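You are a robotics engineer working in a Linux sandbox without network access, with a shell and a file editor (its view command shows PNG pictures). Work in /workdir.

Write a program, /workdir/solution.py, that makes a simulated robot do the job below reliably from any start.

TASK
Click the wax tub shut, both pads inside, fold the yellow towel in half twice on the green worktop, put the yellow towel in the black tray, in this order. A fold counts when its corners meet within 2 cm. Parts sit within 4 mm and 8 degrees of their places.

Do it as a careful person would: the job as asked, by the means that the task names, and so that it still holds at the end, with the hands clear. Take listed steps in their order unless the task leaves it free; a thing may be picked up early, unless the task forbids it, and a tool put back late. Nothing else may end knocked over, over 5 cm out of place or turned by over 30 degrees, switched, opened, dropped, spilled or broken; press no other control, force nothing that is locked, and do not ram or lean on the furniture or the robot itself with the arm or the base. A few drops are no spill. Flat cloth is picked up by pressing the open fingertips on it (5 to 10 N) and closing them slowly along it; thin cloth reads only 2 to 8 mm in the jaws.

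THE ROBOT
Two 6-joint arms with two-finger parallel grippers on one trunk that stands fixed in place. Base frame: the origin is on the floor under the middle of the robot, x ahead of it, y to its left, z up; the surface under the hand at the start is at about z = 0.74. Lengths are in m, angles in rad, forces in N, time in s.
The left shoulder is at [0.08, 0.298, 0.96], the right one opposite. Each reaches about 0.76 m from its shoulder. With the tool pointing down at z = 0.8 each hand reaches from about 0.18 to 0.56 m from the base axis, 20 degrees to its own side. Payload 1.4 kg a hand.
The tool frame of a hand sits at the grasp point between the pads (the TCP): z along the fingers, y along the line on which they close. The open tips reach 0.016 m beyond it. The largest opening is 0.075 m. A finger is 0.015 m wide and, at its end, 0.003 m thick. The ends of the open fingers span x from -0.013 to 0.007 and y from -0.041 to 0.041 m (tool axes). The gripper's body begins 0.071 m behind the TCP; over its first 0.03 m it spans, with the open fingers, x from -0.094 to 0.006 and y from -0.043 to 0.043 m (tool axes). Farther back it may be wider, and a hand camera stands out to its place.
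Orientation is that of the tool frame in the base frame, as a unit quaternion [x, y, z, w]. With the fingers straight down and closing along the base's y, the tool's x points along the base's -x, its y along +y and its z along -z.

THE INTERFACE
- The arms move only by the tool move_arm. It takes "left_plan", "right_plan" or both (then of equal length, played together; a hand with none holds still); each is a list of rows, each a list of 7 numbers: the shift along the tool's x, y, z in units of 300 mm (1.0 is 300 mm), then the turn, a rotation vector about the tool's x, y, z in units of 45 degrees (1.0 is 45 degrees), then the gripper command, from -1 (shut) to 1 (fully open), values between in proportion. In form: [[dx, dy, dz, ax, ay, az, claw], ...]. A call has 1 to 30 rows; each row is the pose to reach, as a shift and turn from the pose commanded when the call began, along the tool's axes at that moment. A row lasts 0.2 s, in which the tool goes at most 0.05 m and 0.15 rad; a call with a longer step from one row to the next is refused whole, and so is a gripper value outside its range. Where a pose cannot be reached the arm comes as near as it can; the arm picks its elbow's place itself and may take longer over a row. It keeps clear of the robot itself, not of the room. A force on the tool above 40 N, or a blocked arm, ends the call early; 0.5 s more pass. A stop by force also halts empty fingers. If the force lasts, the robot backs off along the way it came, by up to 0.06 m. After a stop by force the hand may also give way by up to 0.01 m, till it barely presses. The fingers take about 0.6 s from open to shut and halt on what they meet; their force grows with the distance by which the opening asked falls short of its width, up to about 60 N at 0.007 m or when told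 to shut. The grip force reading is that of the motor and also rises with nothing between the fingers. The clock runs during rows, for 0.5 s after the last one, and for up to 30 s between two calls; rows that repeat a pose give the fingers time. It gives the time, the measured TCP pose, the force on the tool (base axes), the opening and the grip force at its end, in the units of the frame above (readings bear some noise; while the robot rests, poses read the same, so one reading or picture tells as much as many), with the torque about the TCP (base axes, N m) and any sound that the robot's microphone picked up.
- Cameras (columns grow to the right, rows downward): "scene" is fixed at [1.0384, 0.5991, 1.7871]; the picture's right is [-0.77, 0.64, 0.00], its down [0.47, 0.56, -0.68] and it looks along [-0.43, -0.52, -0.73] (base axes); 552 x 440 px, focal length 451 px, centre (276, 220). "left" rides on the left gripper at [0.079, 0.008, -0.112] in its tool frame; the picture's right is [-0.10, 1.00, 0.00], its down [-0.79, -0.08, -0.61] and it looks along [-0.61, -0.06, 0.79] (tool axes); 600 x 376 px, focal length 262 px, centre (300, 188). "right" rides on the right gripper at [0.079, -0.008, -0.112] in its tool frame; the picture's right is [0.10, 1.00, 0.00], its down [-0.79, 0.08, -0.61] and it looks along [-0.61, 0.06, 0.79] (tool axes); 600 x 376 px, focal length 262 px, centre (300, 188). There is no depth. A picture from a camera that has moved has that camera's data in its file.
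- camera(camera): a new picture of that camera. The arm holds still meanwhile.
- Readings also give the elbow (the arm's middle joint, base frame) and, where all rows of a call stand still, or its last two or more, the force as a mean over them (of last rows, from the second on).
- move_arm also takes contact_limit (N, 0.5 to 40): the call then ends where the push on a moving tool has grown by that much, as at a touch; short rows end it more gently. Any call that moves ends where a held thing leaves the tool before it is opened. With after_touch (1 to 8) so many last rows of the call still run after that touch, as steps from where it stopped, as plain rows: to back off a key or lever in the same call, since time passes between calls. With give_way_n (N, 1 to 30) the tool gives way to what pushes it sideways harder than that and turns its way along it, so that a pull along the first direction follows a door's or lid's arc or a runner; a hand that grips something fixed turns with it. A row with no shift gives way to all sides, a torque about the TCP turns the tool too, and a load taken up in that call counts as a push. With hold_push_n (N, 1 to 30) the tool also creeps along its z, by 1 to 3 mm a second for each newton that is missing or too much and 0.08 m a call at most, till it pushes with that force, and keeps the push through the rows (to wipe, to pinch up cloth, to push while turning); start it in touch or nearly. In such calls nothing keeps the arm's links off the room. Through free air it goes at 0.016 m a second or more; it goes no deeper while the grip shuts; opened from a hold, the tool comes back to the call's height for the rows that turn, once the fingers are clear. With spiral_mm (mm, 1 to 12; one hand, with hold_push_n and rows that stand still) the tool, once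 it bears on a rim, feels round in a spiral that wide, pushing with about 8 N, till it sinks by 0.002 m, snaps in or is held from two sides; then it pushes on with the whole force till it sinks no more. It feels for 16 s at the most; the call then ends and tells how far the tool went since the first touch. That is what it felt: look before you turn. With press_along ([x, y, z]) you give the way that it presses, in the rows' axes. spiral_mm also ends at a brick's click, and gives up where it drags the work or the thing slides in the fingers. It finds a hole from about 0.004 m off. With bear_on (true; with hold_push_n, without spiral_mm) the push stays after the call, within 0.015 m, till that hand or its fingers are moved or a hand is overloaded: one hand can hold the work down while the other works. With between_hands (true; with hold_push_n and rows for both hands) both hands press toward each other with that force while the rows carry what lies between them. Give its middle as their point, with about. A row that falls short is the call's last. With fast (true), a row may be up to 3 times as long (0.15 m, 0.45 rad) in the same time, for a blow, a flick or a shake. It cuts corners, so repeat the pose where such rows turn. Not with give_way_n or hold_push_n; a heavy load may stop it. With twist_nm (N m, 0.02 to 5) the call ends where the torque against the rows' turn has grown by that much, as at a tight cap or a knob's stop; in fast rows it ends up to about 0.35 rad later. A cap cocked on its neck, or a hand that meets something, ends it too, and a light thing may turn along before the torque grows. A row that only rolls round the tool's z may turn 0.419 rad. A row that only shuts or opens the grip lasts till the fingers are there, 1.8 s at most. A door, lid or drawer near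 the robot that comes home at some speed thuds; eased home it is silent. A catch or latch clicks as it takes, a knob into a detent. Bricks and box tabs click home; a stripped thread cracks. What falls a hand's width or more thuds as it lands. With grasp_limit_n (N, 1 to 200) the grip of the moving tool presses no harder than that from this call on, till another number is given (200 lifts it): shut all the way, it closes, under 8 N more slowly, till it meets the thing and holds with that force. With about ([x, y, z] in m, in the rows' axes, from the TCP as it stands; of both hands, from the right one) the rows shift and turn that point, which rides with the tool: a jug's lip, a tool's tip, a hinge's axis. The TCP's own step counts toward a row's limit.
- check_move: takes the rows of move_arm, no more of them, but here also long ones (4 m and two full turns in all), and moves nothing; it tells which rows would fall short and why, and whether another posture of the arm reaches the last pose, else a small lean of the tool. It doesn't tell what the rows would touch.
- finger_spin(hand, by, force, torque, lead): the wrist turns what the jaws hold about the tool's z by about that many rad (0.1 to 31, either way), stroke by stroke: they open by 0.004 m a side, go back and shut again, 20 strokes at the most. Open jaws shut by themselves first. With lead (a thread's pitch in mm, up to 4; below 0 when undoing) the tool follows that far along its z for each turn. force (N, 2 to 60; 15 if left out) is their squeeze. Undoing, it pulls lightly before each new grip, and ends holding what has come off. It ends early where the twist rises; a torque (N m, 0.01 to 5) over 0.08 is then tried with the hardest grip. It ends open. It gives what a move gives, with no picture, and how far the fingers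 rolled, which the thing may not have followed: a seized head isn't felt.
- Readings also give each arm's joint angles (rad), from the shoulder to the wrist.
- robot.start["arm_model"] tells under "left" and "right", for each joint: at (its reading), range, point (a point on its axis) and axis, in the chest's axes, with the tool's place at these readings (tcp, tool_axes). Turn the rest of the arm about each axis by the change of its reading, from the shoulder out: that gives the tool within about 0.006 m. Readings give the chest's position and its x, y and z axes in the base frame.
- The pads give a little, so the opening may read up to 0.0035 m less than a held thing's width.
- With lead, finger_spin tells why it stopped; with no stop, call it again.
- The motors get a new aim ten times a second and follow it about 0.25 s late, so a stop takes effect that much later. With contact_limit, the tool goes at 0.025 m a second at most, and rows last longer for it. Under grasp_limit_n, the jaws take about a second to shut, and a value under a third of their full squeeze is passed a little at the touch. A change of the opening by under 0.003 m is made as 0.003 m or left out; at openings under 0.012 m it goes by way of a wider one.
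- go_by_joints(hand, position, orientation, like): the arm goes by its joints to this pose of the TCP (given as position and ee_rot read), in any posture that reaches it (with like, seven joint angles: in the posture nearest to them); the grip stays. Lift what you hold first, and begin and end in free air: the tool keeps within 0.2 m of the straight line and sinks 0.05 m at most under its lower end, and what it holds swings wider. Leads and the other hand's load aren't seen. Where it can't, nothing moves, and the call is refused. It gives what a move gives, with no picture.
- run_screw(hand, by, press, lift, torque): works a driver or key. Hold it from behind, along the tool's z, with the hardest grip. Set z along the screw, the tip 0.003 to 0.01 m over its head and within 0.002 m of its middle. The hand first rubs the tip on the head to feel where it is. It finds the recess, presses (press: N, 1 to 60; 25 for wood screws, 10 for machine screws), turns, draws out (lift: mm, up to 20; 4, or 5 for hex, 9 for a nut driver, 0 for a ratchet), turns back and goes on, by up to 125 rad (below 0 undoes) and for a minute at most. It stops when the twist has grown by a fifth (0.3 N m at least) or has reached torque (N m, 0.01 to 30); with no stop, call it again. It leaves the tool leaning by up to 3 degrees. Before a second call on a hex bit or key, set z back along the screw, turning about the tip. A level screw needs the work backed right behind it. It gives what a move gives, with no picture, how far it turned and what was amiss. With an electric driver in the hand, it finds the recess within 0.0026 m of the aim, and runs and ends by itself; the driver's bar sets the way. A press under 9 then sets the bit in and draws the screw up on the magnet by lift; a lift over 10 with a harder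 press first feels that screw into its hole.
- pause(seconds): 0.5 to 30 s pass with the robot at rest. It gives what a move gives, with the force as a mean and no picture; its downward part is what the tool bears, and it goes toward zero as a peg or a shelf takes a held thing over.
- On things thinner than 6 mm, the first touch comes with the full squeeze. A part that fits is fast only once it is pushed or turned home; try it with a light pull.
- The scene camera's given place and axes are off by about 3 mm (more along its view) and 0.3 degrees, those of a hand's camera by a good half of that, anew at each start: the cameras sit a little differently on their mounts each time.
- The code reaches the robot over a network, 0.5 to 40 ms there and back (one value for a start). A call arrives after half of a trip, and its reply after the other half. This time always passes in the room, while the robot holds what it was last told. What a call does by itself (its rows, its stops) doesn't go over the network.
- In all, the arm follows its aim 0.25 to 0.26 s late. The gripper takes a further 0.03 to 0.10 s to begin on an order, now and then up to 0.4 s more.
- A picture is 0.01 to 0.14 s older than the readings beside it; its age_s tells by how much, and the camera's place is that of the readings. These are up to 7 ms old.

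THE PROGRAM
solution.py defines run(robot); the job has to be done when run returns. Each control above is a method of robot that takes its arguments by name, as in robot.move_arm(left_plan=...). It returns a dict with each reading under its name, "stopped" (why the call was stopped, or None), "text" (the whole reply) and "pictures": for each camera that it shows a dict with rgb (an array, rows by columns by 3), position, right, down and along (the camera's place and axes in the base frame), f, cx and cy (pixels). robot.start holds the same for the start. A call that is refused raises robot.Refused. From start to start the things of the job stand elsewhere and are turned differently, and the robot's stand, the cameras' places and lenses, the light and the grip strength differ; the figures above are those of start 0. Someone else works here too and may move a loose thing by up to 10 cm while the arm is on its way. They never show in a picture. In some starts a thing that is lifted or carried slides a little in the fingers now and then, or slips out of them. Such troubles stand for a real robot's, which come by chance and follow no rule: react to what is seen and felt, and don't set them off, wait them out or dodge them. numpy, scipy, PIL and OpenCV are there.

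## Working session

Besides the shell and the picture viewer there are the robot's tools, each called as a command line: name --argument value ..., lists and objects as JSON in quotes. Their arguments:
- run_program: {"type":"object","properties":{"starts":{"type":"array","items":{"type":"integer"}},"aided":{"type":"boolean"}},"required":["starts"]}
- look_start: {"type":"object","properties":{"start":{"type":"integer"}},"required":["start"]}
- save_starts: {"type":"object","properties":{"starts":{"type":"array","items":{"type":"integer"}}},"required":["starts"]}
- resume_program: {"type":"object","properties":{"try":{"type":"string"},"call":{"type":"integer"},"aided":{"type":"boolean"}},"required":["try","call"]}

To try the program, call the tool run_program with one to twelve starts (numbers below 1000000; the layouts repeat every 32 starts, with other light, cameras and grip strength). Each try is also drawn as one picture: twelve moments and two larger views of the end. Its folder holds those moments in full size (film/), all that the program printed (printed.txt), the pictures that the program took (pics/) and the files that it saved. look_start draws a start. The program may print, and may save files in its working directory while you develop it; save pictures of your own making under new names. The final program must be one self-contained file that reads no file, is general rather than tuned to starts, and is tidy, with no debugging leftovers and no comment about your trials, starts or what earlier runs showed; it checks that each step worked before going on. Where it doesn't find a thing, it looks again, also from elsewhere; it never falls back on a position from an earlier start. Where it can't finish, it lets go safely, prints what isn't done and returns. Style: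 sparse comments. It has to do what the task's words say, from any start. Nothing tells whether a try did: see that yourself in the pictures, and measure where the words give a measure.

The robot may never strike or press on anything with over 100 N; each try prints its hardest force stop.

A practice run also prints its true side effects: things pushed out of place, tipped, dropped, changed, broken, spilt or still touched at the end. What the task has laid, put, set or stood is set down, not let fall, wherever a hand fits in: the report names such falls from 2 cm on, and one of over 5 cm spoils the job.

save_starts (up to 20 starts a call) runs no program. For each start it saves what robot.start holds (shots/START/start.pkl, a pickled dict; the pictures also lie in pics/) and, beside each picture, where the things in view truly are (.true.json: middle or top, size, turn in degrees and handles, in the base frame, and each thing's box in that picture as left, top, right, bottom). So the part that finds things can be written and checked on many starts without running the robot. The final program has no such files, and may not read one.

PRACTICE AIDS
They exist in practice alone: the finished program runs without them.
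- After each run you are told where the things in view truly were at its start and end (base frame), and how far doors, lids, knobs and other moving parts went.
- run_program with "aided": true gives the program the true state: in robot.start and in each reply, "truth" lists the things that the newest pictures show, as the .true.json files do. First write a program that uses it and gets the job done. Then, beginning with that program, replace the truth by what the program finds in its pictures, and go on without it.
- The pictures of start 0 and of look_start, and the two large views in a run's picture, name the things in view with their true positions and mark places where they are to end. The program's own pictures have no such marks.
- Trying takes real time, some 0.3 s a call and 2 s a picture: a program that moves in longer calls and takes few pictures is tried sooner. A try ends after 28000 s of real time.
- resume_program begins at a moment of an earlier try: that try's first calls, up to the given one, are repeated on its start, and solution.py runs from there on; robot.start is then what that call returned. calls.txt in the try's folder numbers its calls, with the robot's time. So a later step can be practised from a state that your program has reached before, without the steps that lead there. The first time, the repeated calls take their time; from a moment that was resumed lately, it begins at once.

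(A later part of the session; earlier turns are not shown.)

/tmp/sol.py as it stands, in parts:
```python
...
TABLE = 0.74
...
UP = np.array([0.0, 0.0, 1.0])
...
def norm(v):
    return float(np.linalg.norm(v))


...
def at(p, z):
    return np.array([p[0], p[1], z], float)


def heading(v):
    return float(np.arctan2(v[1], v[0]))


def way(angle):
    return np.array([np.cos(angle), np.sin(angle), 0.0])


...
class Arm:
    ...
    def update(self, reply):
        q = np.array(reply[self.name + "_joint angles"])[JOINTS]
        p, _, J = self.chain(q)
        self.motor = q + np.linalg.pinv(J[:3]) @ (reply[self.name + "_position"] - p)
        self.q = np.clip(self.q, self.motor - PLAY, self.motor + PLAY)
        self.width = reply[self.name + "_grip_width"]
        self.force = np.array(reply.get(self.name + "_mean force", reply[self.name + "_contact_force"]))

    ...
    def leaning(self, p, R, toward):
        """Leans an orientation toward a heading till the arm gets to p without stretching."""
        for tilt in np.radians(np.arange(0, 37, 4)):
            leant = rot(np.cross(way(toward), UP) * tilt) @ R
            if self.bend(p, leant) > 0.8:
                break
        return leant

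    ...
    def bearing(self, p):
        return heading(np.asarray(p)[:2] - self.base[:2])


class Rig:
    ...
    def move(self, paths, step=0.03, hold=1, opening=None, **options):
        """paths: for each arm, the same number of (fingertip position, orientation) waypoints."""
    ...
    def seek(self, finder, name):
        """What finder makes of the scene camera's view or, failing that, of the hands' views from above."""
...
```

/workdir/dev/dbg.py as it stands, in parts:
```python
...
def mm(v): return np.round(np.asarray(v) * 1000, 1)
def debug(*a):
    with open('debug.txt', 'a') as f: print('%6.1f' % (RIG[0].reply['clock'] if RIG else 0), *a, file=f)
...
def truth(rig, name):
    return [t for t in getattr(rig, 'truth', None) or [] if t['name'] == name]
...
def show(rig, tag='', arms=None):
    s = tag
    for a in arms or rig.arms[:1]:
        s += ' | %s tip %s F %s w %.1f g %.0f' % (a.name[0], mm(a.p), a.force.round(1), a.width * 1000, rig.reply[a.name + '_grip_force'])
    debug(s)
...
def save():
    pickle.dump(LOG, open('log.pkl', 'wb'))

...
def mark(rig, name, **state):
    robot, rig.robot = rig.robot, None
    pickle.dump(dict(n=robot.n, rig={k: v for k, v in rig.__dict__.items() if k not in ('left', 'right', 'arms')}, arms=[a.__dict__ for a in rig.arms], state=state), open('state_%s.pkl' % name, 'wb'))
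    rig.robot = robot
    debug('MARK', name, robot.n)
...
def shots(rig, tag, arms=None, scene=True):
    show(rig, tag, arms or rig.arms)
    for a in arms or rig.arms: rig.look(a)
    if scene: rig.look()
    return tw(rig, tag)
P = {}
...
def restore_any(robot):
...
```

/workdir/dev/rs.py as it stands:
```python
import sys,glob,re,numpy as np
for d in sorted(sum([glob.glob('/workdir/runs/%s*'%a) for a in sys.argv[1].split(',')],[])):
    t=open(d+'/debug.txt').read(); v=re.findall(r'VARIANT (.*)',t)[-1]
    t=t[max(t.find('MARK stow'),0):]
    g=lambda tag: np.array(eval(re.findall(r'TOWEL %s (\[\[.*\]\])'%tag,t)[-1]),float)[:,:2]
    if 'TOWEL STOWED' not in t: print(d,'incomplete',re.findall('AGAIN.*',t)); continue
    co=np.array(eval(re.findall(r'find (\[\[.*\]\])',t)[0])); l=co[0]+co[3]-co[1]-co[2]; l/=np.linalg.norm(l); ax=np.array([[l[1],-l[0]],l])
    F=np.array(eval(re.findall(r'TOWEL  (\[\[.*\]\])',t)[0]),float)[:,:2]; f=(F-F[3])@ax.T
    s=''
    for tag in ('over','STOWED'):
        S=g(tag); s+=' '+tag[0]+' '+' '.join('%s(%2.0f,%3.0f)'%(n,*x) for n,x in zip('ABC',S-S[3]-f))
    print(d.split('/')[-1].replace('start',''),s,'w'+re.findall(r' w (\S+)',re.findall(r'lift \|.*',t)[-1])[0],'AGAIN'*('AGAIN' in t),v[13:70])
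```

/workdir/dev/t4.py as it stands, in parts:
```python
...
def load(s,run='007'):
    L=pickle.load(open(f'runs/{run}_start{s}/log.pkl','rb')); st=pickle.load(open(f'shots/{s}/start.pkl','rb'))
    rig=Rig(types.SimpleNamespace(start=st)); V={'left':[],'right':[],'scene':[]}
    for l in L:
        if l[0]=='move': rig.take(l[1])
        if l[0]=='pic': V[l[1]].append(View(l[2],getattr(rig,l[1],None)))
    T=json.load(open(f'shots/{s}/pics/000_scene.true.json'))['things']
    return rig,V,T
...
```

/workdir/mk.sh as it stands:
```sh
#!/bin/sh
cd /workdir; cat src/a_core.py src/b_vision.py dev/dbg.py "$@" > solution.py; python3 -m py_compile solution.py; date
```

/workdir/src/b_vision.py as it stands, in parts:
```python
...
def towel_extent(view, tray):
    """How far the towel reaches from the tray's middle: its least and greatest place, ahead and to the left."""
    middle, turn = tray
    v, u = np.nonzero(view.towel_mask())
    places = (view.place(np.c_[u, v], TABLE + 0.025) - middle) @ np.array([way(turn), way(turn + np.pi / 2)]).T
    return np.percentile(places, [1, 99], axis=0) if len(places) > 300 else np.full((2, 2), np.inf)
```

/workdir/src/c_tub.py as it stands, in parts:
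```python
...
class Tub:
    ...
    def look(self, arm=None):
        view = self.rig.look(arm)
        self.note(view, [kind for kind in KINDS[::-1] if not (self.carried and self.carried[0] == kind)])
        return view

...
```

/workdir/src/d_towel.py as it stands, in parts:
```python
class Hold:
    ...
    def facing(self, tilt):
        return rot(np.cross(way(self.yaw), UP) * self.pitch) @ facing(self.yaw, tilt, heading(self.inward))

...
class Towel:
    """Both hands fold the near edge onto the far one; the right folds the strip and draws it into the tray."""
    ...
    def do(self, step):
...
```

```bash
cd /workdir && for r in 071 074 075 095; do echo == $r; python3 dev/d2.py $r; done; python3 dev/rs.py 095; ls runs | tail -50 | tr '\n' ' '; grep -H "MARK stow" runs/095_*/debug.txt
```

```text
== 071
 166  -3   1  -6  12  14 -95 -11  -4   7  -8  16 -11  -2  -6 -22  23   4 15 AGAIN
 172  -7   2   4  11  11 -89  -5  -7  -3 -10  13  -1   4  -3 -17  22  20 23 12 
 175  -2   0  11  15  19 -85  -3 -15   7  -1  15  -1  -4   8  -4  12   0 15 
 179   0   0  -3   5   6 -85 -10  -8  14   1  17 -13  -8  15   1  20   4 35 13 
 183  -5  -1  -6  11  12 -90 -10  -0   3 -16  21  -4   7   2 -13  19   8 33 13 
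 186  -1   5   6  12  14 -81   4  -0   2  -9  14   6   8   4  -9  16  20 14 
 189  -3   4  10  13  16 -80   1 -11   9   0  15  -1  -1   7  -6  13  20 21 
 190  -6   5  10  14  17 -83  -4 -10   5  -7  13  -3  -3   8  -5  13  12 14 
 191  -2   1   3  11  11 -87  -4  -4   9  -7  15  -2   5   9  -7  17   8 3 
 192  -1   0  18  16  24 -86  -4 -19   7   1  19  -2  -8   8  -5  14   0 16 
 193  -3  -0  17  15  23 -86  -4 -14   6  -5  15   2   2   4 -11  15  12 15 
 194  -4   2   1   9   9 -85  -2  -1   4  -9  13   0   4   6 -10  16   0 11 
       a  ya   b  yb  m1 tip exB exC eyB eyC  m2 sxB sxC syB syC  mS pitch
      -3   2   5  12  15 -86  -4  -8   6  -6  16  -2   0   5  -9  17   9
     2.0 2.1 7.7 2.9 5.1 4.0 4.2 5.9 3.9 5.1 2.5 4.9 5.2 5.4 5.9 3.4 7.5
== 074
 195  -4   7   6  15  16 -77   0  -7   9   1  11   2   4   2 -12  15   0 13 
 196  -4   4  -1   9   9 -87  -6  -7  14   2  15  -6  -3  13  -1  14   0 -1 -1 
 197  -4   9   6  11  13 -84  -2  -7   6  -3  12  -5  -3   8  -5  13   8 7 
 198  -1   4   5  16  17 -91  -4 -13   7  -3  14  -5  -4  10  -4  14   4 34 17 
 199  -7   9  18  19  26 -80   3 -10  13   9  14   1  -6  12   4  12   0 7 
 200   0   0  -7  11  13 -90  -8  -8   7  -7  14  -9  -3  11  -5  17   0 38 6 
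 201  -7   0  -3  14  14 -91  -7  -2   3 -10  13  -1   8   3 -12  18  12 14 
 202  -1   5  12  11  16 -80   6  -4   7  -1  13   3   4   9  -4  13   0 36 9 
 203  -7   3  11  12  16 -82  -2  -9   6  -4  13  -3  -1  10  -4  14   0 42 10 
 204  -2   2   4   7   8 -85  -2  -4   2 -13  15   2   5  -2 -16  17  20 11 
 224   2  -3   6  10  12 -86  -3  -5  14   1  18  -4   0  16   0  19   0 23 
 225  -2   1   4   8   9 -85  -3  -3   7  -6  13  -7  -4  12  -2  14  16 45 17 
       a  ya   b  yb  m1 tip exB exC eyB eyC  m2 sxB sxC syB syC  mS pitch
      -3   3   5  12  14 -85  -2  -7   8  -3  14  -3  -0   9  -5  15   5
     2.7 3.5 6.4 3.3 4.6 4.4 3.8 3.1 3.7 5.5 1.8 3.8 4.2 5.0 5.4 2.0 7.0
== 075
 205  -2  -1   3   6   7 -85   2  -1   4 -16  20   2   6   7 -11  18  16 28 6 
 206  -2   1  -5  11  12 -91  -4   1  11   2  12  -7   1   3 -11  16   4 41 13 
 207   1  -1  -3  10  10 -88 -10  -5   9   0  15 -11  -5  13  -1  17   0 41 14 
 208  -4  -3   5  12  13 -83   0  -1   4  -8  12   0   3   7  -8  15   8 19 
 209  -2   0  -3   6   7 -88  -3   1   6  -8  15  -1   7   7  -9  18   8 18 
 210  -2  -4  11  14  18 -86  -5 -12   9  -3  13  -4  -2  11  -3  14   0 9 
 211  -2   0  -0   9   9 -89 -12 -10  22   5  25 -18  -9  22   7  28   0 23 
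 212  -4  -1  15  13  20 -90  -1 -11   5  -6  14   2   3   8  -7  15   0 14 
 213  -1   3   2  11  11 -93  -9 -10   8  -4  13  -9  -4   8  -7  16   4 16 
 214  -1   2  -2   6   7 -81 -11  -9  13  -3  17 -12  -6  13  -4  18   8 13 
 216  -8  -1   2   8   8 -84 -11  -7  11  -9  20  -5   2  12  -4  17   4 29 11 
 231  -5  10  19  20  28 -76  -4 -21  26  24  32  -8 -21  27  21  30   0 12 
       a  ya   b  yb  m1 tip exB exC eyB eyC  m2 sxB sxC syB syC  mS pitch
      -3   1   4  11  12 -86  -6  -7  11  -2  17  -6  -2  12  -3  19   4
     2.3 3.3 7.3 3.9 6.2 4.4 4.5 6.3 6.7 9.5 5.8 5.9 7.4 6.5 8.7 4.8 4.7
== 095
 215  -3  -0   2   8   8 -88  -8  -6   9  -4  14  -7   1  11  -6  19   4 42 10 
 217  -4   1  -1   9   9 -86   0  -4   3  -8  11   0   5   7  -8  16   0 8 
 218  -4   0  -2   8   9 -91 -16  -9  18  -1  24 -14  -3  19   1  24  20 3 
 219  -4  -1   1   8   8 -84  -3  -3   8  -5  12  -2   3  11  -5  17   0 25 2 
 236   0   0  -4  11  12 -88  -9  -5   6  -8  14  -5   2   7  -7  16  20 21 
 237   1  -4  -6   3   7 -85  -5   2   5 -15  21   2  17   9 -13  27  16 22 6 
 242  -4   2   3  10  10 -86  -7  -7   5  -8  13  -4   1   7  -9  17   0 35 29 1 
 243   0   0  13  14  19 -88  -4 -14   8   0  15  -3   0  12  -6  18   8 12 
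 244  -3   0   8  13  15 -87  -5  -7   5  -7  12   1   3   6 -10  16   0 18 
 256  -3  -1   2  12  12 -85   5   1   2 -11  13   2   5   7  -8  15   0 11 
 257  -2   0  11  12  17 -86  -2  -9  11  -1  13   0   8   8 -14  23  12 27 17 
 263  -6  -1  -5   6   8 -84  -4  -0   7  -5  13   3  11   1 -18  21   0 47 18 
       a  ya   b  yb  m1 tip exB exC eyB eyC  m2 sxB sxC syB syC  mS pitch
      -3  -0   2  10  11 -86  -5  -5   7  -6  15  -2   4   9  -9  19   7
     2.0 1.5 5.9 3.1 3.9 1.9 4.9 4.5 4.1 4.3 3.7 4.6 5.2 4.1 4.7 3.6 7.9
095_215  o A( 1,  3) B( 2,  3) C( 8, -1) S A( 0,  3) B( 1,  2) C( 7, -2) w12.3  
095_217  o A( 1,  3) B(-0,  4) C( 9,  2) S A( 1,  3) B(-0,  4) C( 9, -0) w11.3  
095_218  o A( 2,  3) B( 3,  2) C( 7,  3) S A( 2,  2) B( 2,  1) C( 6,  2) w11.9  
095_219  o A( 2,  3) B( 3,  4) C( 7, -0) S A( 1,  2) B( 1,  3) C( 6, -0) w12.3  
095_236  o A( 2,  1) B( 5,  1) C( 8,  3) S A( 1,  1) B( 4,  1) C( 7,  1) w12.2  
095_237  o A( 2,  3) B( 7,  5) C(14,  3) S A( 2,  3) B( 7,  4) C(15,  2) w11.3  
095_242  o A(-1,  3) B( 3,  3) C( 9,  1) S A(-1,  2) B( 3,  2) C( 8, -1) w11.8  
095_243  o A( 1,  3) B( 3,  4) C(15, -6) S A(-0,  3) B( 1,  4) C(14, -6) w11.8  
095_244  o A( 2,  2) B( 6,  0) C(11, -2) S A( 1,  3) B( 6,  1) C(10, -3) w12.2  
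095_256  o A( 0,  2) B(-2,  5) C( 5,  4) S A( 0,  2) B(-3,  5) C( 4,  3) w11.0  
095_257  o A( 1,  1) B( 3, -3) C(16,-13) S A( 1,  1) B( 2, -3) C(17,-13) w12.2  
095_263  o A( 4, -4) B( 8, -7) C( 7,-14) S A( 5, -4) B( 7, -6) C(11,-13) w13.0  
074_start200 074_start201 074_start202 074_start203 074_start204 074_start224 074_start225 075_start205 075_start206 075_start207 075_start208 075_start209 075_start210 075_start211 075_start212 075_start213 075_start214 075_start216 075_start231 076_start195 077_start166 078_start204 079_start206 080_start195 081_start166 082_start204 083_start206 084_start195 085_start166 086_start204 087_start206 088_start195 089_start204 090_start195 091_start204 092_start195 093_start204 094_start166 095_start215 095_start217 095_start218 095_start219 095_start236 095_start237 095_start242 095_start243 095_start244 095_start256 095_start257 095_start263 runs/095_start215/debug.txt:  85.6 MARK stow 74
runs/095_start217/debug.txt:  89.1 MARK stow 69
runs/095_start218/debug.txt:  94.6 MARK stow 87
runs/095_start219/debug.txt:  85.2 MARK stow 74
runs/095_start236/debug.txt:  87.6 MARK stow 71
runs/095_start237/debug.txt:  87.7 MARK stow 73
runs/095_start242/debug.txt:  93.0 MARK stow 80
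runs/095_start243/debug.txt:  85.4 MARK stow 69
runs/095_start244/debug.txt:  94.1 MARK stow 80
runs/095_start256/debug.txt:  88.5 MARK stow 76
runs/095_start257/debug.txt:  90.2 MARK stow 75
runs/095_start263/debug.txt: 103.0 MARK stow 85
```

```bash
cd /workdir && python3 dev/rs.py 074,075; python3 dev/rs.py 076,077,078,079,080,081,082,083,084,085,086,087,088,089,090,091,092,093,094; cat dev/tags.py; tail -60 runs/095_start237/debug.txt | cut -c1-220
```

```text
074_195  o A(-1, -6) B( 2, -8) C(11,-13) S A(-1, -6) B( 2, -7) C(11,-13) w10.9  
074_196  o A(-1, -0) B(-0,  0) C( 4,  0) S A(-1, -1) B(-0, -1) C( 4, -3) w13.7  
074_197  o A(-1, -1) B(-1,  3) C( 5, -1) S A(-3, -1) B(-3,  2) C( 4, -2) w12.9  
074_198  o A(-1, -0) B( 0,  3) C(10,  0) S A(-2, -0) B(-1,  3) C( 9, -1) w13.0  
074_199  o A(-4, -4) B(-1, -1) C( 6, -2) S A(-4, -5) B(-2, -1) C( 4, -5) w10.1  
074_200  o A(-2,  2) B(-1,  4) C( 3,  4) S A(-2,  2) B(-1,  4) C( 5,  2) w13.2  
074_201  o A( 3,  0) B( 7,  0) C( 9, -2) S A( 3,  0) B( 6,  0) C(10, -2) w14.1  
074_202  o A(-1, -1) B(-3,  2) C( 7, -3) S A(-1, -1) B(-3,  2) C( 8, -3) w13.4  
074_203  o A( 2,  1) B( 0,  4) C( 7,  1) S A( 3, -0) B(-1,  4) C( 8,  0) w13.9  
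074_204  o A( 1, -8) B( 4, -4) C( 8, -2) S A( 1, -7) B( 4, -4) C( 9, -3) w10.1  
074_224  o A( 0,  2) B(-1,  3) C( 5,  1) S A( 0,  1) B(-1,  2) C( 5, -1) w11.1  
074_225  o A(-0,  3) B(-3,  6) C(-0,  5) S A(-1,  3) B(-4,  5) C(-1,  4) w13.2  
075_205  o A(-0,  2) B( 0,  3) C( 7,  6) S A(-0,  1) B( 0,  3) C( 7,  5) w13.4  
075_206  o A(-3,-10) B(-3, -7) C(-0,-11) S A(-3,-10) B(-3, -8) C(-0,-13) w11.3  
075_207  o A(-1,  3) B( 0,  5) C( 0,  1) S A(-2,  3) B(-1,  4) C( 0, -1) w13.6  
075_208  o A(-1,  2) B(-0,  2) C( 4, -0) S A( 0,  2) B(-0,  3) C( 4, -0) w13.3  
075_209  o A( 0,  1) B( 2,  1) C( 5,  0) S A( 1,  1) B( 2,  1) C( 6, -1) w13.4  
075_210  o A( 0,  3) B( 1,  3) C(10, -0) S A( 0,  3) B( 1,  2) C(10, -0) w13.4  
075_211  o A( 0,  1) B(-7,  1) C( 0,  1) S A( 0,  1) B(-6,  0) C( 1,  2) w13.0  
075_212  o A(-0,  2) B( 4,  2) C(14, -1) S A(-0,  2) B( 3,  3) C(14, -1) w12.9  
075_213  o A( 0, -1) B( 0,  1) C( 6, -0) S A( 0, -2) B( 0, -0) C( 6, -3) w14.2  
075_214  o A(-1,  1) B(-0,  3) C( 3,  3) S A(-1,  0) B(-1, -0) C( 3, -1) w13.3  
075_216  o A( 5, -1) B( 7,  2) C( 8,  5) S A( 5, -1) B( 6,  1) C( 9,  5) w12.8  
075_231  o A(-1,  1) B(-4, -2) C( 1, -2) S A(-2,  0) B(-4,  1) C(-0, -3) w9.9  
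076_195  o A(-2, -6) B(-0, -7) C( 8,-12) S A(-2, -7) B(-0, -7) C( 8,-12) w10.5  follow=0.7
077_166  o A(-1, -0) B( 5, -9) C(12,-13) S A(-1, -0) B( 5,-10) C(12,-13) w9.9 AGAIN follow=0.7
078_204  o A( 3, -9) B( 5, -4) C(11, -3) S A( 4, -9) B( 6, -5) C(12, -3) w10.1  follow=0.7
079_206  o A(-1, -7) B( 1, -7) C( 4,-10) S A(-1, -7) B(-0, -6) C( 3,-11) w12.0  follow=0.7
/workdir/runs/080_start195 incomplete ['AGAIN the jaws hold too few layers', 'AGAIN the jaws hold too few layers', 'AGAIN the jaws hold too few layers', 'AGAIN the jaws hold too few layers']
/workdir/runs/081_start166 incomplete ['AGAIN the jaws hold too few layers', 'AGAIN the jaws hold too few layers', 'AGAIN the jaws hold too few layers', 'AGAIN the towel lies too close to the tray']
/workdir/runs/082_start204 incomplete ['AGAIN the jaws hold too few layers', 'AGAIN the jaws hold too few layers', 'AGAIN the jaws hold too few layers', 'AGAIN the towel lies too close to the tray']
083_206  o A(-2, -0) B(-3,-12) C(-3,-23) S A(-2, -1) B(-3,-12) C(-2,-23) w9.6 AGAIN tilt=0.38
084_195  o A( 0, -8) B( 2, -9) C(11,-15) S A(-1, -8) B( 1, -8) C(11,-15) w10.9  tilt=0.17
085_166  o A(-0, -0) B( 4, -1) C( 7, -2) S A(-0, -0) B( 3, -2) C( 7, -2) w12.5  tilt=0.17
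086_204  o A( 1,-14) B( 5, -9) C(10, -8) S A( 2,-13) B( 6, -8) C(11, -9) w10.1  tilt=0.17
087_206  o A(-3, -3) B(-3, -2) C( 2, -5) S A(-3, -3) B(-3, -3) C( 2, -6) w12.5  tilt=0.17
088_195  o A( 0, -2) B( 3, -4) C(14,-12) S A(-1, -3) B( 2, -4) C(15,-11) w10.9  tilt=0.18,extra=0.3
089_204  o A( 1,-14) B( 5, -9) C(10, -7) S A( 1,-13) B( 5, -8) C(11, -9) w10.3  tilt=0.18,extra=0.3
090_195  o A( 0, -5) B( 6,-15) C(16,-22) S A( 0, -4) B( 6,-14) C(18,-21) w10.9 AGAIN tilt=0.18,bite=0.048
/workdir/runs/091_start204 incomplete ['AGAIN the jaws hold too few layers', 'AGAIN the jaws hold too few layers', 'AGAIN the jaws hold too few layers', 'AGAIN the towel lies too close to the tray']
092_195  o A(-1,  2) B( 1,  2) C(11, -3) S A(-1,  2) B(-0,  2) C(10, -4) w11.5  tilt=0.2,bite=0.068
093_204  o A(-0, -1) B( 4,  3) C( 8,  4) S A(-0, -1) B( 4,  3) C( 9,  3) w12.3  tilt=0.2,bite=0.068
094_166  o A( 1, -0) B( 3,  0) C( 6,  2) S A( 1,  1) B( 2,  0) C( 6,  1) w12.8  tilt=0.2,bite=0.068
# usage: tags.py 'run_dirs glob' TAG cam scale cols  -> picture taken at/after TAG, cropped round the towel for the scene camera
import sys,glob,re,pickle
import numpy as np
from PIL import Image, ImageDraw
ims=[]
for d in sorted(sum([glob.glob('/workdir/runs/%s*'%a) for a in sys.argv[1].split(',')],[])):
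    L=pickle.load(open(d+'/log.pkl','rb')); txt=open(d+'/debug.txt').read()
    for tag in sys.argv[2].split(','):
        tag,cam=tag.split(':')
        m=re.findall(r'^ *(\S+) +%s[ |]'%tag,txt,re.M)
        if not m: continue
        t=float(m[-1]); c=[e for e in L if e[0]=='pic' and e[1]==cam and e[5]>=t-0.06]
        if not c: continue
        e=c[0]; im=Image.fromarray(e[2]['rgb']); S=int(sys.argv[3])
        if cam=='scene':
            T=[x for x in e[4] or [] if x['name']=='yellow towel']
            p=np.array(T[0]['centre']) if T else np.array([.45,-.2,.75]); q=(p-e[3]['p'])@e[3]['R']; u,v=np.array([e[2]['cx'],e[2]['cy']])+e[2]['f']*q[:2]/q[2]
            im=im.crop((int(u-64),int(v-40),int(u+64),int(v+40)))
        im=im.resize((S,int(S*.627)),Image.BICUBIC); ImageDraw.Draw(im).text((3,3),d.split('/')[-1]+' '+tag,fill=(255,0,255)); ims.append(im)
n=int(sys.argv[4]); w,h=ims[0].size
c=Image.new('RGB',(w*n,h*((len(ims)+n-1)//n)))
for k,i in enumerate(ims): c.paste(i,((k%n)*w,(k//n)*h))
c.save('/workdir/dev/v.png')
  19.5 approach left [375.4 232.8 744. ] [379.  233.3 744. ]
  19.5 approach right [365.9 -79.7 744. ] [366.2 -77.7 744. ]
  20.9 approach left [379.  233.3 744. ] [378.4 232.4 744. ]
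  20.9 approach right [366.2 -77.7 744. ] [367.  -76.9 744. ]
  25.8 pressed | l tip [388.2 232.9 744.7] F [ 0.  -1.1  9.9] w 35.9 g 0 | r tip [376.  -77.9 740.3] F [0.8 0.3 6.7] w 35.9 g 0
  30.8 shut | l tip [397.7 232.8 744.9] F [ 0.1 -1.   3.7] w 4.0 g 56 | r tip [383.7 -78.  741. ] F [ 0.7 -0.3  4.3] w 4.0 g 34
  32.6 lift | l tip [397.8 233.  779.9] F [ 0.6  0.1 -1.5] w 4.0 g 56 | r tip [384.3 -78.  777.5] F [ 0.1 -1.  -2.7] w 3.6 g 56
  32.6    TOWEL lift [[398, 246, 778], [386, -94, 776], [719, -112, 745], [726, 247, 744]] 0.79 0.95
  32.6 shifts [ 0.  -9.3]
  37.1 corner scene left [491.1 250.8 744. ]
  37.1 corner scene right [ 497.9 -106.9  744. ]
  37.1    TOWEL far [[316, 241, 881], [309, -101, 871], [498, -107, 745], [493, 251, 744]] 0.893 0.59
  40.7 overhang left [0, 'h'] radius 145.0
  40.7 overhang right [8, 'h'] radius 134.0
  40.7 laid | l tip [456.2 231.  761.7] F [-3.9  0.2  1.1] w 4.0 g 56 | r tip [453.  -84.  760.5] F [-4.8 -2.6  0.6] w 3.6 g 56
  40.7    TOWEL laid [[456, 244, 759], [454, -100, 761], [498, -107, 745], [493, 251, 744]] 0.772 0.52
  45.2 FOLD1 | l tip [461.8 232.7 839.7] F [ 3.   0.2 -1.1] w 34.7 g 0 | r tip [460.1 -84.4 839.9] F [ 4.6  1.7 -0.3] w 35.5 g 0
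  45.2    TOWEL FOLD1 [[494, 247, 750], [492, -104, 759], [498, -107, 745], [493, 251, 744]] 0.759 0.52
  45.2 MARK second_fold 44
  49.1 find [[317.2, 250.1], [321.9, -111.1], [506.7, -109.8], [501.8, 251.4]] [3.4 5.9 3.4 5.6]
  49.1    TOWEL  [[494, 247, 750], [492, -104, 759], [498, -107, 745], [493, 251, 744]] 0.759 0.52
  49.1 pitch 16.0
  49.1 room 60.3
  52.6 approach right [ 424.3 -110.9  748. ] [ 412.9 -109.1  748. ]
  54.0 approach right [ 412.9 -109.1  748. ] [ 412.6 -107.6  748. ]
  60.0 pressed | r tip [408.5 -89.3 741. ] F [ 1.1  1.1 10.6] w 54.4 g 0
  70.3 shut | r tip [410.2 -77.9 745. ] F [-1.5 -1.4  6.7] w 7.8 g 49
  71.6 lift | r tip [412.1 -75.8 779.6] F [-0.3  0.2 -2.4] w 7.1 g 46
  71.6    TOWEL lift [[493, 235, 750], [479, -111, 788], [483, -114, 775], [492, 239, 744]] 0.805 0.47
  71.6 back 88.5
  74.7 corner scene right [513.3  89.4 748. ]
  74.7    TOWEL far [[504, 82, 750], [488, -154, 886], [496, -156, 871], [503, 86, 744]] 0.899 0.32
  74.7 back 94.9
  78.3 overhang right [22, 'h'] radius 139.8
  78.3 laid | r tip [419.4  46.5 766.6] F [-3.9 -3.9  1.1] w 6.9 g 44
  78.3    TOWEL laid [[504, 82, 749], [493, 31, 795], [500, 25, 787], [503, 86, 743]] 0.795 0.25
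  84.0 overhang right [6, 'h'] radius 132.8
  84.0 laid | r tip [418.9  37.1 764.9] F [-3.9 -4.6  1.1] w 6.9 g 44
  84.0    TOWEL laid [[504, 82, 749], [493, 23, 794], [499, 16, 787], [503, 86, 743]] 0.794 0.25
  84.0 lean -10.720532565086131
  87.7 FOLD2 | r tip [422.3  17.6 857.5] F [3.6 4.9 0.7] w 54.6 g 0
  87.7    TOWEL FOLD2 [[504, 82, 748], [498, 91, 749], [505, 71, 763], [503, 86, 743]] 0.774 0.26
  87.7 MARK stow 73
  90.9 find [[343.2, 74.5], [333.2, -103.3], [537.8, -95.0], [521.4, 97.0]] [-0.9 25.8 13.8  0.7]
  90.9    TOWEL  [[504, 82, 748], [498, 91, 749], [505, 71, 763], [503, 86, 743]] 0.774 0.26
  90.9 room 70.5
  94.3 approach right [407.5 -99.6 756. ] [ 396.2 -100.   756. ]
  95.7 approach right [ 396.2 -100.   756. ] [396.1 -99.1 756. ]
 101.9 pressed | r tip [393.5 -70.7 744.7] F [0.8 0.6 9. ] w 73.5 g 0
 108.5 shut | r tip [395.  -58.  748.2] F [0.4 0.3 5.1] w 11.5 g 49
 109.8 lift | r tip [392.7 -58.8 778. ] F [-1.2  0.5 -2. ] w 11.3 g 49
 109.8    TOWEL lift [[497, 66, 748], [490, 75, 749], [499, 55, 763], [495, 70, 743]] 0.816 0.22
 115.5 over | r tip [ 432.6 -302.4  807.8] F [-4.   0.6 -0.8] w 11.3 g 48
 115.5    TOWEL over [[532, -190, 752], [531, -179, 756], [545, -201, 764], [529, -189, 747]] 0.848 0.2
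 117.2 mid | r tip [ 432.2 -341.4  772.7] F [ 1.  -0.7  1.1] w 11.3 g 49
 117.2    TOWEL mid [[529, -207, 752], [528, -197, 756], [542, -219, 765], [526, -207, 747]] 0.814 0.23
 117.2 trailing 101.8
 126.1 STOWED | r tip [ 431.3 -339.6  878. ] F [-0.4 -0.1 -1.5] w 40.3 g 0
 126.1    TOWEL STOWED [[529, -208, 752], [528, -198, 756], [543, -220, 765], [526, -207, 747]] 0.774 0.27
 127.9 stowed [[-90.1, -97.7], [109.5, 101.0]]
```

```bash
cd /workdir && python3 dev/tags.py 095_start237,095_start257,095_start218,095_start244 FOLD2:right,STOWED:right,STOWED:scene 600 3; cat src/b_vision.py | sed -n 1,60p; grep -n "^def \|^class " src/b_vision.py
```

```text
def chroma(rgb):
    f = np.log(np.maximum(rgb, 0) + 8.0)
    return np.stack([f[..., 0] - f[..., 1], f[..., 2] - f[..., 1], f[..., 1]], -1)


def is_colour(kind, tone):
    """tone: log red/green, log blue/green and log brightness, each less that of the worktop."""
    r, b, light = tone[..., 0], tone[..., 1], tone[..., 2]
    if kind == "green":
        return (np.abs(r) < 0.16) & (np.abs(b) < 0.14)
    if kind == "pad":
        return (r > 0.64) & (b < 0.05)
    if kind == "towel":
        return (r > 0.22) & (r < 0.64) & (b < -0.15) & (light > -0.7)
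    if kind == "lid":
        return (r > 0.14) & (r < 0.5) & (b > 0.02) & (b < 0.35) & (light > -0.65)
    if kind == "white":
        return is_colour("lid", tone) & (light > 0.15)
    if kind == "tub":
        return (b - r > 0.42) & (b > 0.15)
    return (r > 0.1) & (r < 0.6) & (b > 0.03) & (light < -0.65)


class View:
    """One picture, with its camera's corrected pose."""

    def __init__(self, picture, arm=None, scene_fix=np.zeros(6)):
        self.rgb = picture["rgb"].astype(np.float32)
        self.f, self.centre = picture["f"], np.array([picture["cx"], picture["cy"]]) - 0.5
        self.arm = arm
        p = np.array(picture["position"], float)
        R = Rotation.from_matrix(np.c_[picture["right"], picture["down"], picture["along"]]).as_matrix()
        if arm:
            hand_p, hand_R, _ = arm.chain(arm.motor)
            self.q, p, R = arm.q, hand_R.T @ (p - hand_p) - TIP, hand_R.T @ R
        self.mount = (p, R)
        self.aim(scene_fix)
        tone = chroma(cv2.GaussianBlur(self.rgb, (0, 0), 0.8))
        greenish = tone[(tone[..., 0] < -0.08) & (tone[..., 1] < -0.05) & (tone[..., 2] > 3.9)]
        self.green = np.median(greenish, 0) if len(greenish) > 300 else np.array([-0.3, -0.2, 4.8])
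        self.tone = tone - self.green

    def aim(self, scene_fix):
        p, R = self.mount
        if self.arm:
            hand_p, hand_R, _ = self.arm.fk(self.q)
            self.p, self.R = hand_p + hand_R @ p, hand_R @ R
        else:
            self.p, self.R = p + scene_fix[:3], rot(scene_fix[3:]) @ R

    def pixel(self, points):
        d = (np.asarray(points) - self.p) @ self.R
        return self.centre + self.f * d[..., :2] / np.maximum(d[..., 2:], 1e-3)

    def ray(self, pixels):
        d = (np.asarray(pixels, float) - self.centre) / self.f
        return np.concatenate([d, np.ones_like(d[..., :1])], -1) @ self.R.T

    def place(self, pixels, z):
2:def chroma(rgb):
7:def is_colour(kind, tone):
25:class View:
132:def fit_line(points, normal, scale):
145:def find_corner(border, guess, normals, span=0.07, slack=0.025):
164:def edge_line(border, point, normal, half=0.06, slack=0.03):
178:def rounded_edge(view, point, normal, radius, half, slack):
187:def towel_corners(view, z=CLOTH):
206:def towel_axes(corners):
211:def worktop_edge(view):
218:def gaps(kind, foot, frame, origin, rays):
227:def silhouette(view, kind, foot, frame=np.eye(3)):
237:def fit_round(view, kind, foot, frame=np.eye(3), height=1e-4, reach=8, close=False):
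266:def robust(count, scale):
274:def find_round(view, kind):
296:def filling(view, tub):
308:def calibrate(rig, views, corners):
349:def peaks(values, width, count=3):
359:def find_tray(view):
384:def shows_tray(view, tray):
392:def beside(tray, p):
398:def towel_extent(view, tray):
```

View /workdir/dev/v.png

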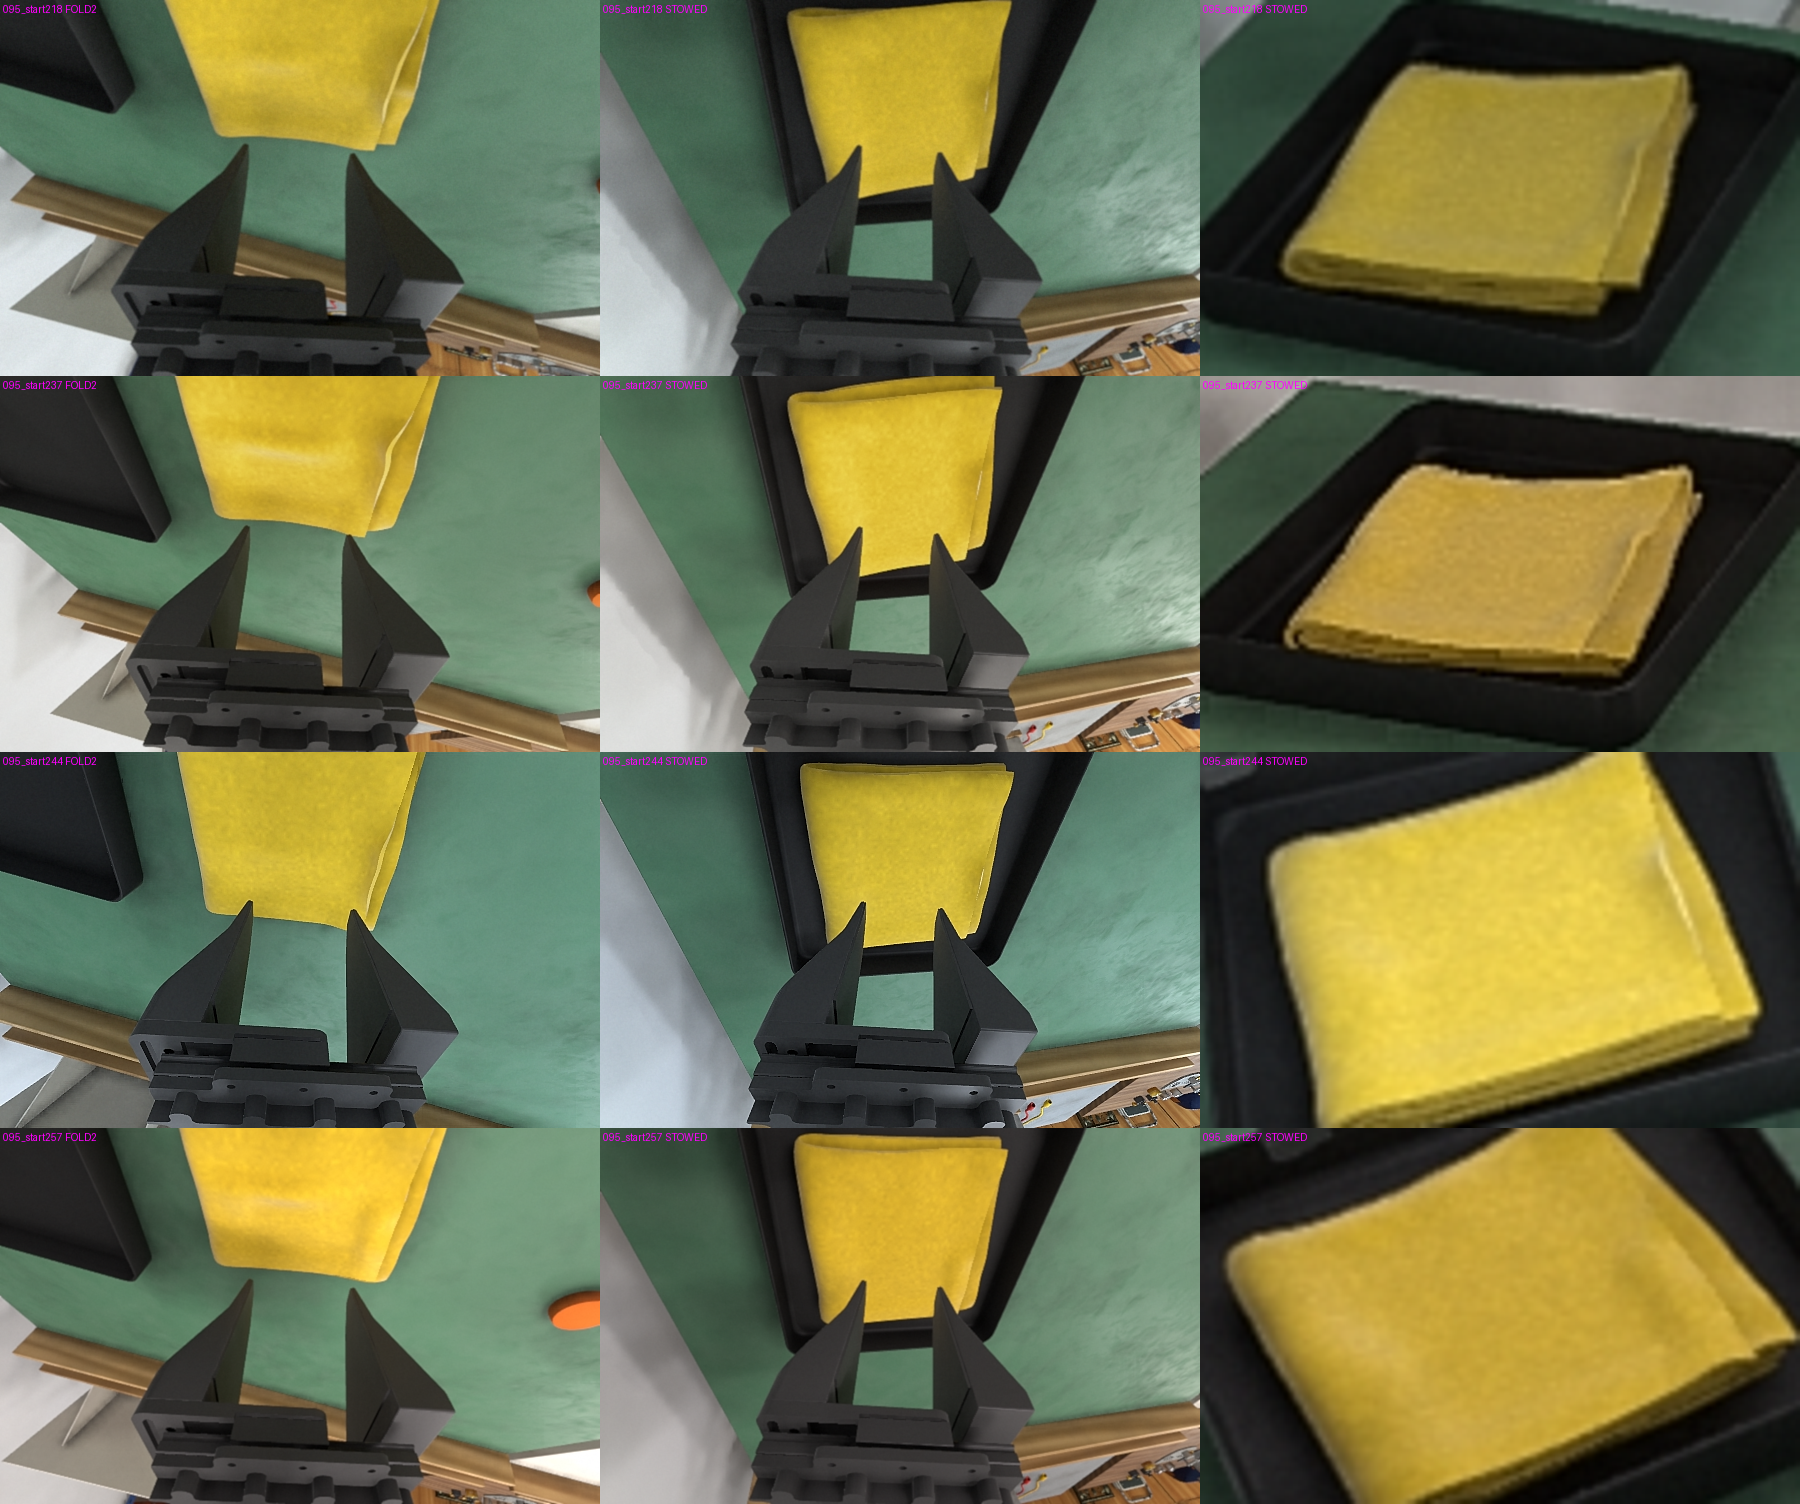

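```bash
cd /workdir && sed -n 60,210p src/b_vision.py; sed -n 345,403p src/b_vision.py
cat > dev/x_smooth.py <<'EOF'


def rel(rig, tray, tag):
    rig.look()
    C = np.array(truth(rig, 'yellow towel')[0]['own_corners'])
    ax = np.array([way(tray[1]), way(tray[1] + np.pi / 2), UP])
    e = (C - C[3]) @ ax.T * 1000
    debug('REL %-8s' % tag, ' '.join('%s(%3.0f,%3.0f,%2.0f)' % (n, *x) for n, x in zip('ABC', e)), 'D', mm((C[3] - tray[0]) @ ax.T)[:2], 'max %.0f' % max(norm((p - q)[:2]) for p in e for q in e))


def run(robot):
    rig, path = restore_any(robot)
    Q = open('/workdir/dev/queue.txt').read().strip().split('\n')
    open('/workdir/dev/queue.txt', 'w').write('\n'.join(Q[1:]))
    P.update(eval('dict(%s)' % Q[0])); debug('VARIANT', path.split('/')[-2], Q[0])
    towel = Towel(rig); towel.size = pickle.load(open(path, 'rb'))['state']['size']
    try:
        if 'stow' in path:
            towel.do(towel.stow)
            mark(rig, 'smooth', size=towel.size)
        arm = rig.right
        tray = rig.seek(find_tray, "tray")
        ext = towel_extent(rig.look(), tray)
        ahead, left = way(tray[1]), way(tray[1] + np.pi / 2)
        rel(rig, tray, 'before')
        for px, py, z, dx, dy in P['strokes']:
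            p = at(tray[0] + ahead * (ext[1, 0] - px / 1000) + left * (ext[1, 1] - py / 1000), TABLE + z / 1000)
            q = p + ahead * dx / 1000 + left * dy / 1000
            R = arm.leaning(p, facing(tray[1], P.get('tilt', 0), heading(left)), arm.bearing(p))
            rig.move({arm: [(p + UP * 0.08, R), (p + UP * 0.025, R)]}, opening=P.get('w', 0.0))
            rig.move({arm: [(p, R)]}, step=0.006)
            show(rig, 'down %s' % mm(p), [arm]); rel(rig, tray, 'down')
            rig.move({arm: [(q, R)]}, step=0.005)
            show(rig, 'drawn %s' % mm(q), [arm]); rel(rig, tray, 'drawn')
            rig.move({arm: [(at(arm.p, TABLE + 0.06), R)]}, step=0.012)
            rel(rig, tray, 'up')
        rig.move({arm: [(at(arm.p, TABLE + 0.14), R)]})
        shots(rig, 'SMOOTH', [arm], True)
    finally:
        save()
EOF
./mk.sh src/c_tub.py src/d_towel.py dev/x_smooth.py
S='strokes=[(40,70,20,0,12),(40,60,20,0,12),(40,50,16,0,12)]'
printf "$S\n$S\n$S\n$S\n" > dev/queue.txt
```

```text
    def place(self, pixels, z):
        d = self.ray(pixels)
        return self.p + d * (z - self.p[2]) / np.minimum(d[..., 2:], -1e-3)

    def mask(self, kind):
        return is_colour(kind, self.tone).astype(np.uint8)

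    def bare(self, shape):
        """The share of a shape in the picture that shows only worktop or towel."""
        tone = self.tone[shape > 0]
        return np.mean(is_colour("green", tone) | is_colour("towel", tone)) if len(tone) > 30 else 0.0

    def towel_mask(self):
        """Yellow patches within the arms' range; wood is redder and darker."""
        mask = cv2.morphologyEx(self.mask("towel"), cv2.MORPH_OPEN, np.ones((3, 3), np.uint8))
        count, labels, stats, middles = cv2.connectedComponentsWithStats(mask)
        keep = np.zeros(count, np.uint8)
        for i in range(1, count):
            if stats[i, cv2.CC_STAT_AREA] > 200:
                x, y, _ = self.place(middles[i], TABLE)
                r, b, light = np.median(self.tone[labels == i], 0)
                keep[i] = 0.1 < x < 0.8 and abs(y) < 0.65 and b < -0.27 and light > -0.25 and r < 0.58
        return keep[labels]

    def edges(self, pixels, normals, reach, accept):
        """The strongest colour step along each normal whose two sides pass accept(inner, outer)."""
        t = np.arange(-reach - 3, reach + 3.01, 0.5)
        side = np.c_[-normals[:, 1], normals[:, 0]]
        profile = 0
        for k in (-1, 0, 1):
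            uv = (pixels[:, None] + t[None, :, None] * normals[:, None] + k * side[:, None]).astype(np.float32)
            profile = profile + cv2.remap(self.rgb, uv[..., 0], uv[..., 1], cv2.INTER_LINEAR,
                                          borderMode=cv2.BORDER_REPLICATE) / 3
        m = np.arange(6, len(t) - 6)
        inner = (profile[:, m - 3] + profile[:, m - 4] + profile[:, m - 5]) / 3
        outer = (profile[:, m + 3] + profile[:, m + 4] + profile[:, m + 5]) / 3
        size = np.linalg.norm(outer - inner, axis=2) + 1e-6
        change = (outer - inner) / size[..., None]
        strength = ((profile[:, m + 1] - profile[:, m - 1]) * change).sum(2)
        strength *= accept(chroma(inner) - self.green, chroma(outer) - self.green)
        i, k = np.arange(len(pixels)), strength.argmax(1)
        around = profile[i[:, None], m[k][:, None] + np.arange(-4, 5)] - inner[i, k][:, None]
        share = np.clip((around * change[i, k][:, None]).sum(2) / size[i, k][:, None], 0, 1)
        found = pixels + (t[m[k]] + 0.5 * (4.5 - share.sum(1)))[:, None] * normals
        inside = np.all((found > 3) & (found < np.array(self.rgb.shape[1::-1]) - 4), axis=1)
        return found, (strength[i, k] > 2) & inside

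    def border(self, mask, accept, reach=2):
        """Sub-pixel points on a mask's outline, and their outward normals."""
        lines = [c[:, 0] for c in cv2.findContours(mask, cv2.RETR_EXTERNAL, cv2.CHAIN_APPROX_NONE)[0]]
        if not lines:
            return np.zeros((0, 2)), np.zeros((0, 2))
        along = np.vstack([np.roll(c, -3, 0) - np.roll(c, 3, 0) for c in lines]).astype(float)
        normals = np.c_[-along[:, 1], along[:, 0]] / np.maximum(np.linalg.norm(along, axis=1), 1e-6)[:, None]
        found, good = self.edges(np.vstack(lines).astype(float), normals, reach, accept)
        return found[good], normals[good]

    def outline(self, mask, inside, z):
        """Places at height z where a mask's patches meet the bare worktop, and their outward normals."""
        found, normals = self.border(mask, lambda a, b: inside(a) & is_colour("green", b))
        u, v = np.clip((found + 6 * normals).round().astype(int), 0, np.array(mask.shape[::-1]) - 1).T
        bare = is_colour("green", self.tone[v, u])
        found, normals = found[bare], normals[bare]
        places = self.place(found, z)
        out = np.cross(self.place(found + np.c_[-normals[:, 1], normals[:, 0]], z) - places, UP)
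        out *= np.sign((out * (self.place(found + normals, z) - places)).sum(1))[:, None]
        return places, out / np.maximum(np.linalg.norm(out, axis=1), 1e-9)[:, None]

    def towel_border(self, z=CLOTH):
        return self.outline(self.towel_mask(), lambda tone: is_colour("towel", tone), z)


def fit_line(points, normal, scale):
    """Robust line n . p = d through points, starting from a normal."""
    d = np.median(points @ normal)
    for width in (4, 3, 2, 1, 1):
        weight = 1 / (1 + ((points @ normal - d) / (scale * width)) ** 2) ** 2
        middle = np.average(points, 0, weight)
        spread = ((points - middle) * weight[:, None]).T @ (points - middle)
        best = np.linalg.eigh(spread[:2, :2])[1][:, 0]
        normal = at(best * np.sign(best @ normal[:2]), 0)
        d = middle @ normal
    return normal, d


def find_corner(border, guess, normals, span=0.07, slack=0.025):
    """The corner near guess whose two edges face along normals; also the edges' true normals."""
    places, out = border
    for _ in range(2):
        lines = []
        for n, other in (normals, normals[::-1]):
            offset = places - guess
            near = (out @ n > 0.85) & (np.abs(offset @ n) < slack) & (offset @ other < slack) & (offset @ other > -span)
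            if near.sum() < 6 or np.ptp(places[near] @ other) < 0.012:
                return None
            lines.append(fit_line(places[near], n, 0.001))
        normals = [line[0] for line in lines]
        if abs(normals[0] @ normals[1]) > 0.5:
            return None
        guess = at(np.linalg.solve(np.array(normals)[:, :2], [line[1] for line in lines]), places[0, 2])
        slack = 0.008
    return guess, normals


def edge_line(border, point, normal, half=0.06, slack=0.03):
    """The stretch of outline near a point that faces along normal: its point abreast of that one, and its normal."""
    places, out = border
    along = np.cross(UP, normal)
    for slack in (slack, 0.006):
        offset = places - point
        near = (out @ normal > 0.85) & (np.abs(offset @ normal) < slack) & (np.abs(offset @ along) < half)
        if near.sum() < 10 or np.ptp(places[near] @ along) < 0.015:
            return None
        found, d = fit_line(places[near], normal, 0.001)
        point = point + normal * (d - point @ found) / (normal @ found)
    return point, found


def rounded_edge(view, point, normal, radius, half, slack):
    """The outermost place, abreast of a point, of a rounded edge of the towel; its outline is where sight grazes it."""
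    found = edge_line(view.towel_border(TABLE + radius), at(point, TABLE + radius), normal, half, slack)
    if not found:
        return None
    sight = view.p - found[0]
    return found[0] - normal * radius * (np.hypot(sight @ normal, sight[2]) / sight[2] - 1)


def towel_corners(view, z=CLOTH):
    """Near left, near right, far right and far left corner."""
    border = view.towel_border(z)
    places = border[0]
    places = places[(places[:, 0] > 0.1) & (places[:, 0] < 1.0) & (np.abs(places[:, 1]) < 0.7)]
    if len(places) < 60:
        return None
    middle, size, angle = cv2.minAreaRect((places[:, :2] * 1000).astype(np.float32))
    box = np.c_[cv2.boxPoints((middle, size, angle)) / 1000, np.full(4, z)]
    yaw = (np.radians(angle) + np.pi / 4) % (np.pi / 2) - np.pi / 4
    ahead, left = way(yaw), way(yaw + np.pi / 2)
    corners = []
    for a, b in ((-ahead, left), (-ahead, -left), (ahead, -left), (ahead, left)):
        guess = box[np.argmax(box @ (a + b))]
        found = find_corner(border, guess, [a, b], span=0.12)
        corners.append(found[0] if found else guess)
    return np.array(corners)


def towel_axes(corners):
    left = unit(at(corners[0] + corners[3] - corners[1] - corners[2], 0))
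    return np.cross(left, UP), left


    errors = np.linalg.norm(misfit(x)[:2 * len(seen)].reshape(-1, 2), axis=1)
    return [int(sum(view.arm is arm and error < 2.5 for (view, *_), error in zip(seen, errors))) for arm in rig.arms]


def peaks(values, width, count=3):
    """The places where values crowd, the densest first."""
    found = []
    while len(values) > 5 and len(found) < count:
        near = np.exp(-((values[:, None] - values) / width) ** 2)
        found.append(np.average(values, weights=near[near.sum(1).argmax()]))
        values = values[np.abs(values - found[-1]) > 3 * width]
    return found


def find_tray(view):
    """The middle and the turn of the dark square that lies on the worktop; part of it may be hidden."""
    mask = cv2.morphologyEx(view.mask("dark"), cv2.MORPH_OPEN, np.ones((3, 3), np.uint8))
    if view.arm:
        # The hand's own fingers are as dark.
        height, width = mask.shape
        cv2.fillConvexPoly(mask, np.int32([[0, 1], [0.3, 0.35], [0.7, 0.35], [1, 1]] * np.array([width, height])), 0)
    places, out = view.outline(mask, lambda tone: tone[..., 2] < -0.5, TABLE)
    # On the sides that face away from the camera the outline is the rim's.
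    sight = view.p - places
    places = places + sight * (TRAY_RIM / sight[:, 2] * ((sight * out).sum(1) < 0))[:, None]
    near = np.flatnonzero((places[:, 0] > 0.1) & (places[:, 0] < 0.85) & (places[:, 1] > -0.85) & (places[:, 1] < 0.1))
    near, options = near[::1 + len(near) // 500], []
    for turn in np.radians(np.arange(-44, 45)):
        axes = np.array([way(turn), way(turn + np.pi / 2)])
        spots, faces = places[near] @ axes.T, out[near] @ axes.T
        guesses = np.where(np.abs(faces) > 0.85, spots - np.sign(faces) * TRAY / 2, np.inf)
        for middle in product(*(peaks(column[np.isfinite(column)], 0.006) for column in guesses.T)):
            fits = np.exp(-((guesses - middle) / 0.006) ** 2) * (np.abs(spots - middle)[:, ::-1] < TRAY / 2)
            if min(np.ptp(spots[fits[:, k] > 0.5, 1 - k]) if fits[:, k].max() > 0.5 else 0 for k in (0, 1)) > 0.08:
                options.append((fits.sum(0).prod(), at(middle @ axes, TABLE), turn))
    trays = [(middle, turn) for _, middle, turn in sorted(options, key=lambda option: -option[0])[:20] if middle[0] > 0.25]
    return next((tray for tray in trays if shows_tray(view, tray)), None)


def shows_tray(view, tray):
    """Whether the view bears out that the tray lies there: no worktop shows within it."""
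    middle, turn = tray
    rim = np.array([middle + UP * 0.02 + way(turn + a) * TRAY * 0.62 for a in np.radians([45, 135, 225, 315])])
    inside = cv2.fillConvexPoly(np.zeros(view.rgb.shape[:2], np.uint8), view.pixel(rim).clip(-1e4, 1e4).astype(np.int32), 1) > 0
    return inside.any() and view.mask("green")[inside].mean() < 0.04


def beside(tray, p):
    """How far a place lies to the left of the tray."""
    middle, turn = tray
    return (p - middle) @ way(turn + np.pi / 2) - TRAY / 2


def towel_extent(view, tray):
    """How far the towel reaches from the tray's middle: its least and greatest place, ahead and to the left."""
    middle, turn = tray
    v, u = np.nonzero(view.towel_mask())
    places = (view.place(np.c_[u, v], TABLE + 0.025) - middle) @ np.array([way(turn), way(turn + np.pi / 2)]).T
    return np.percentile(places, [1, 99], axis=0) if len(places) > 300 else np.full((2, 2), np.inf)
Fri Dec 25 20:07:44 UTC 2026
```

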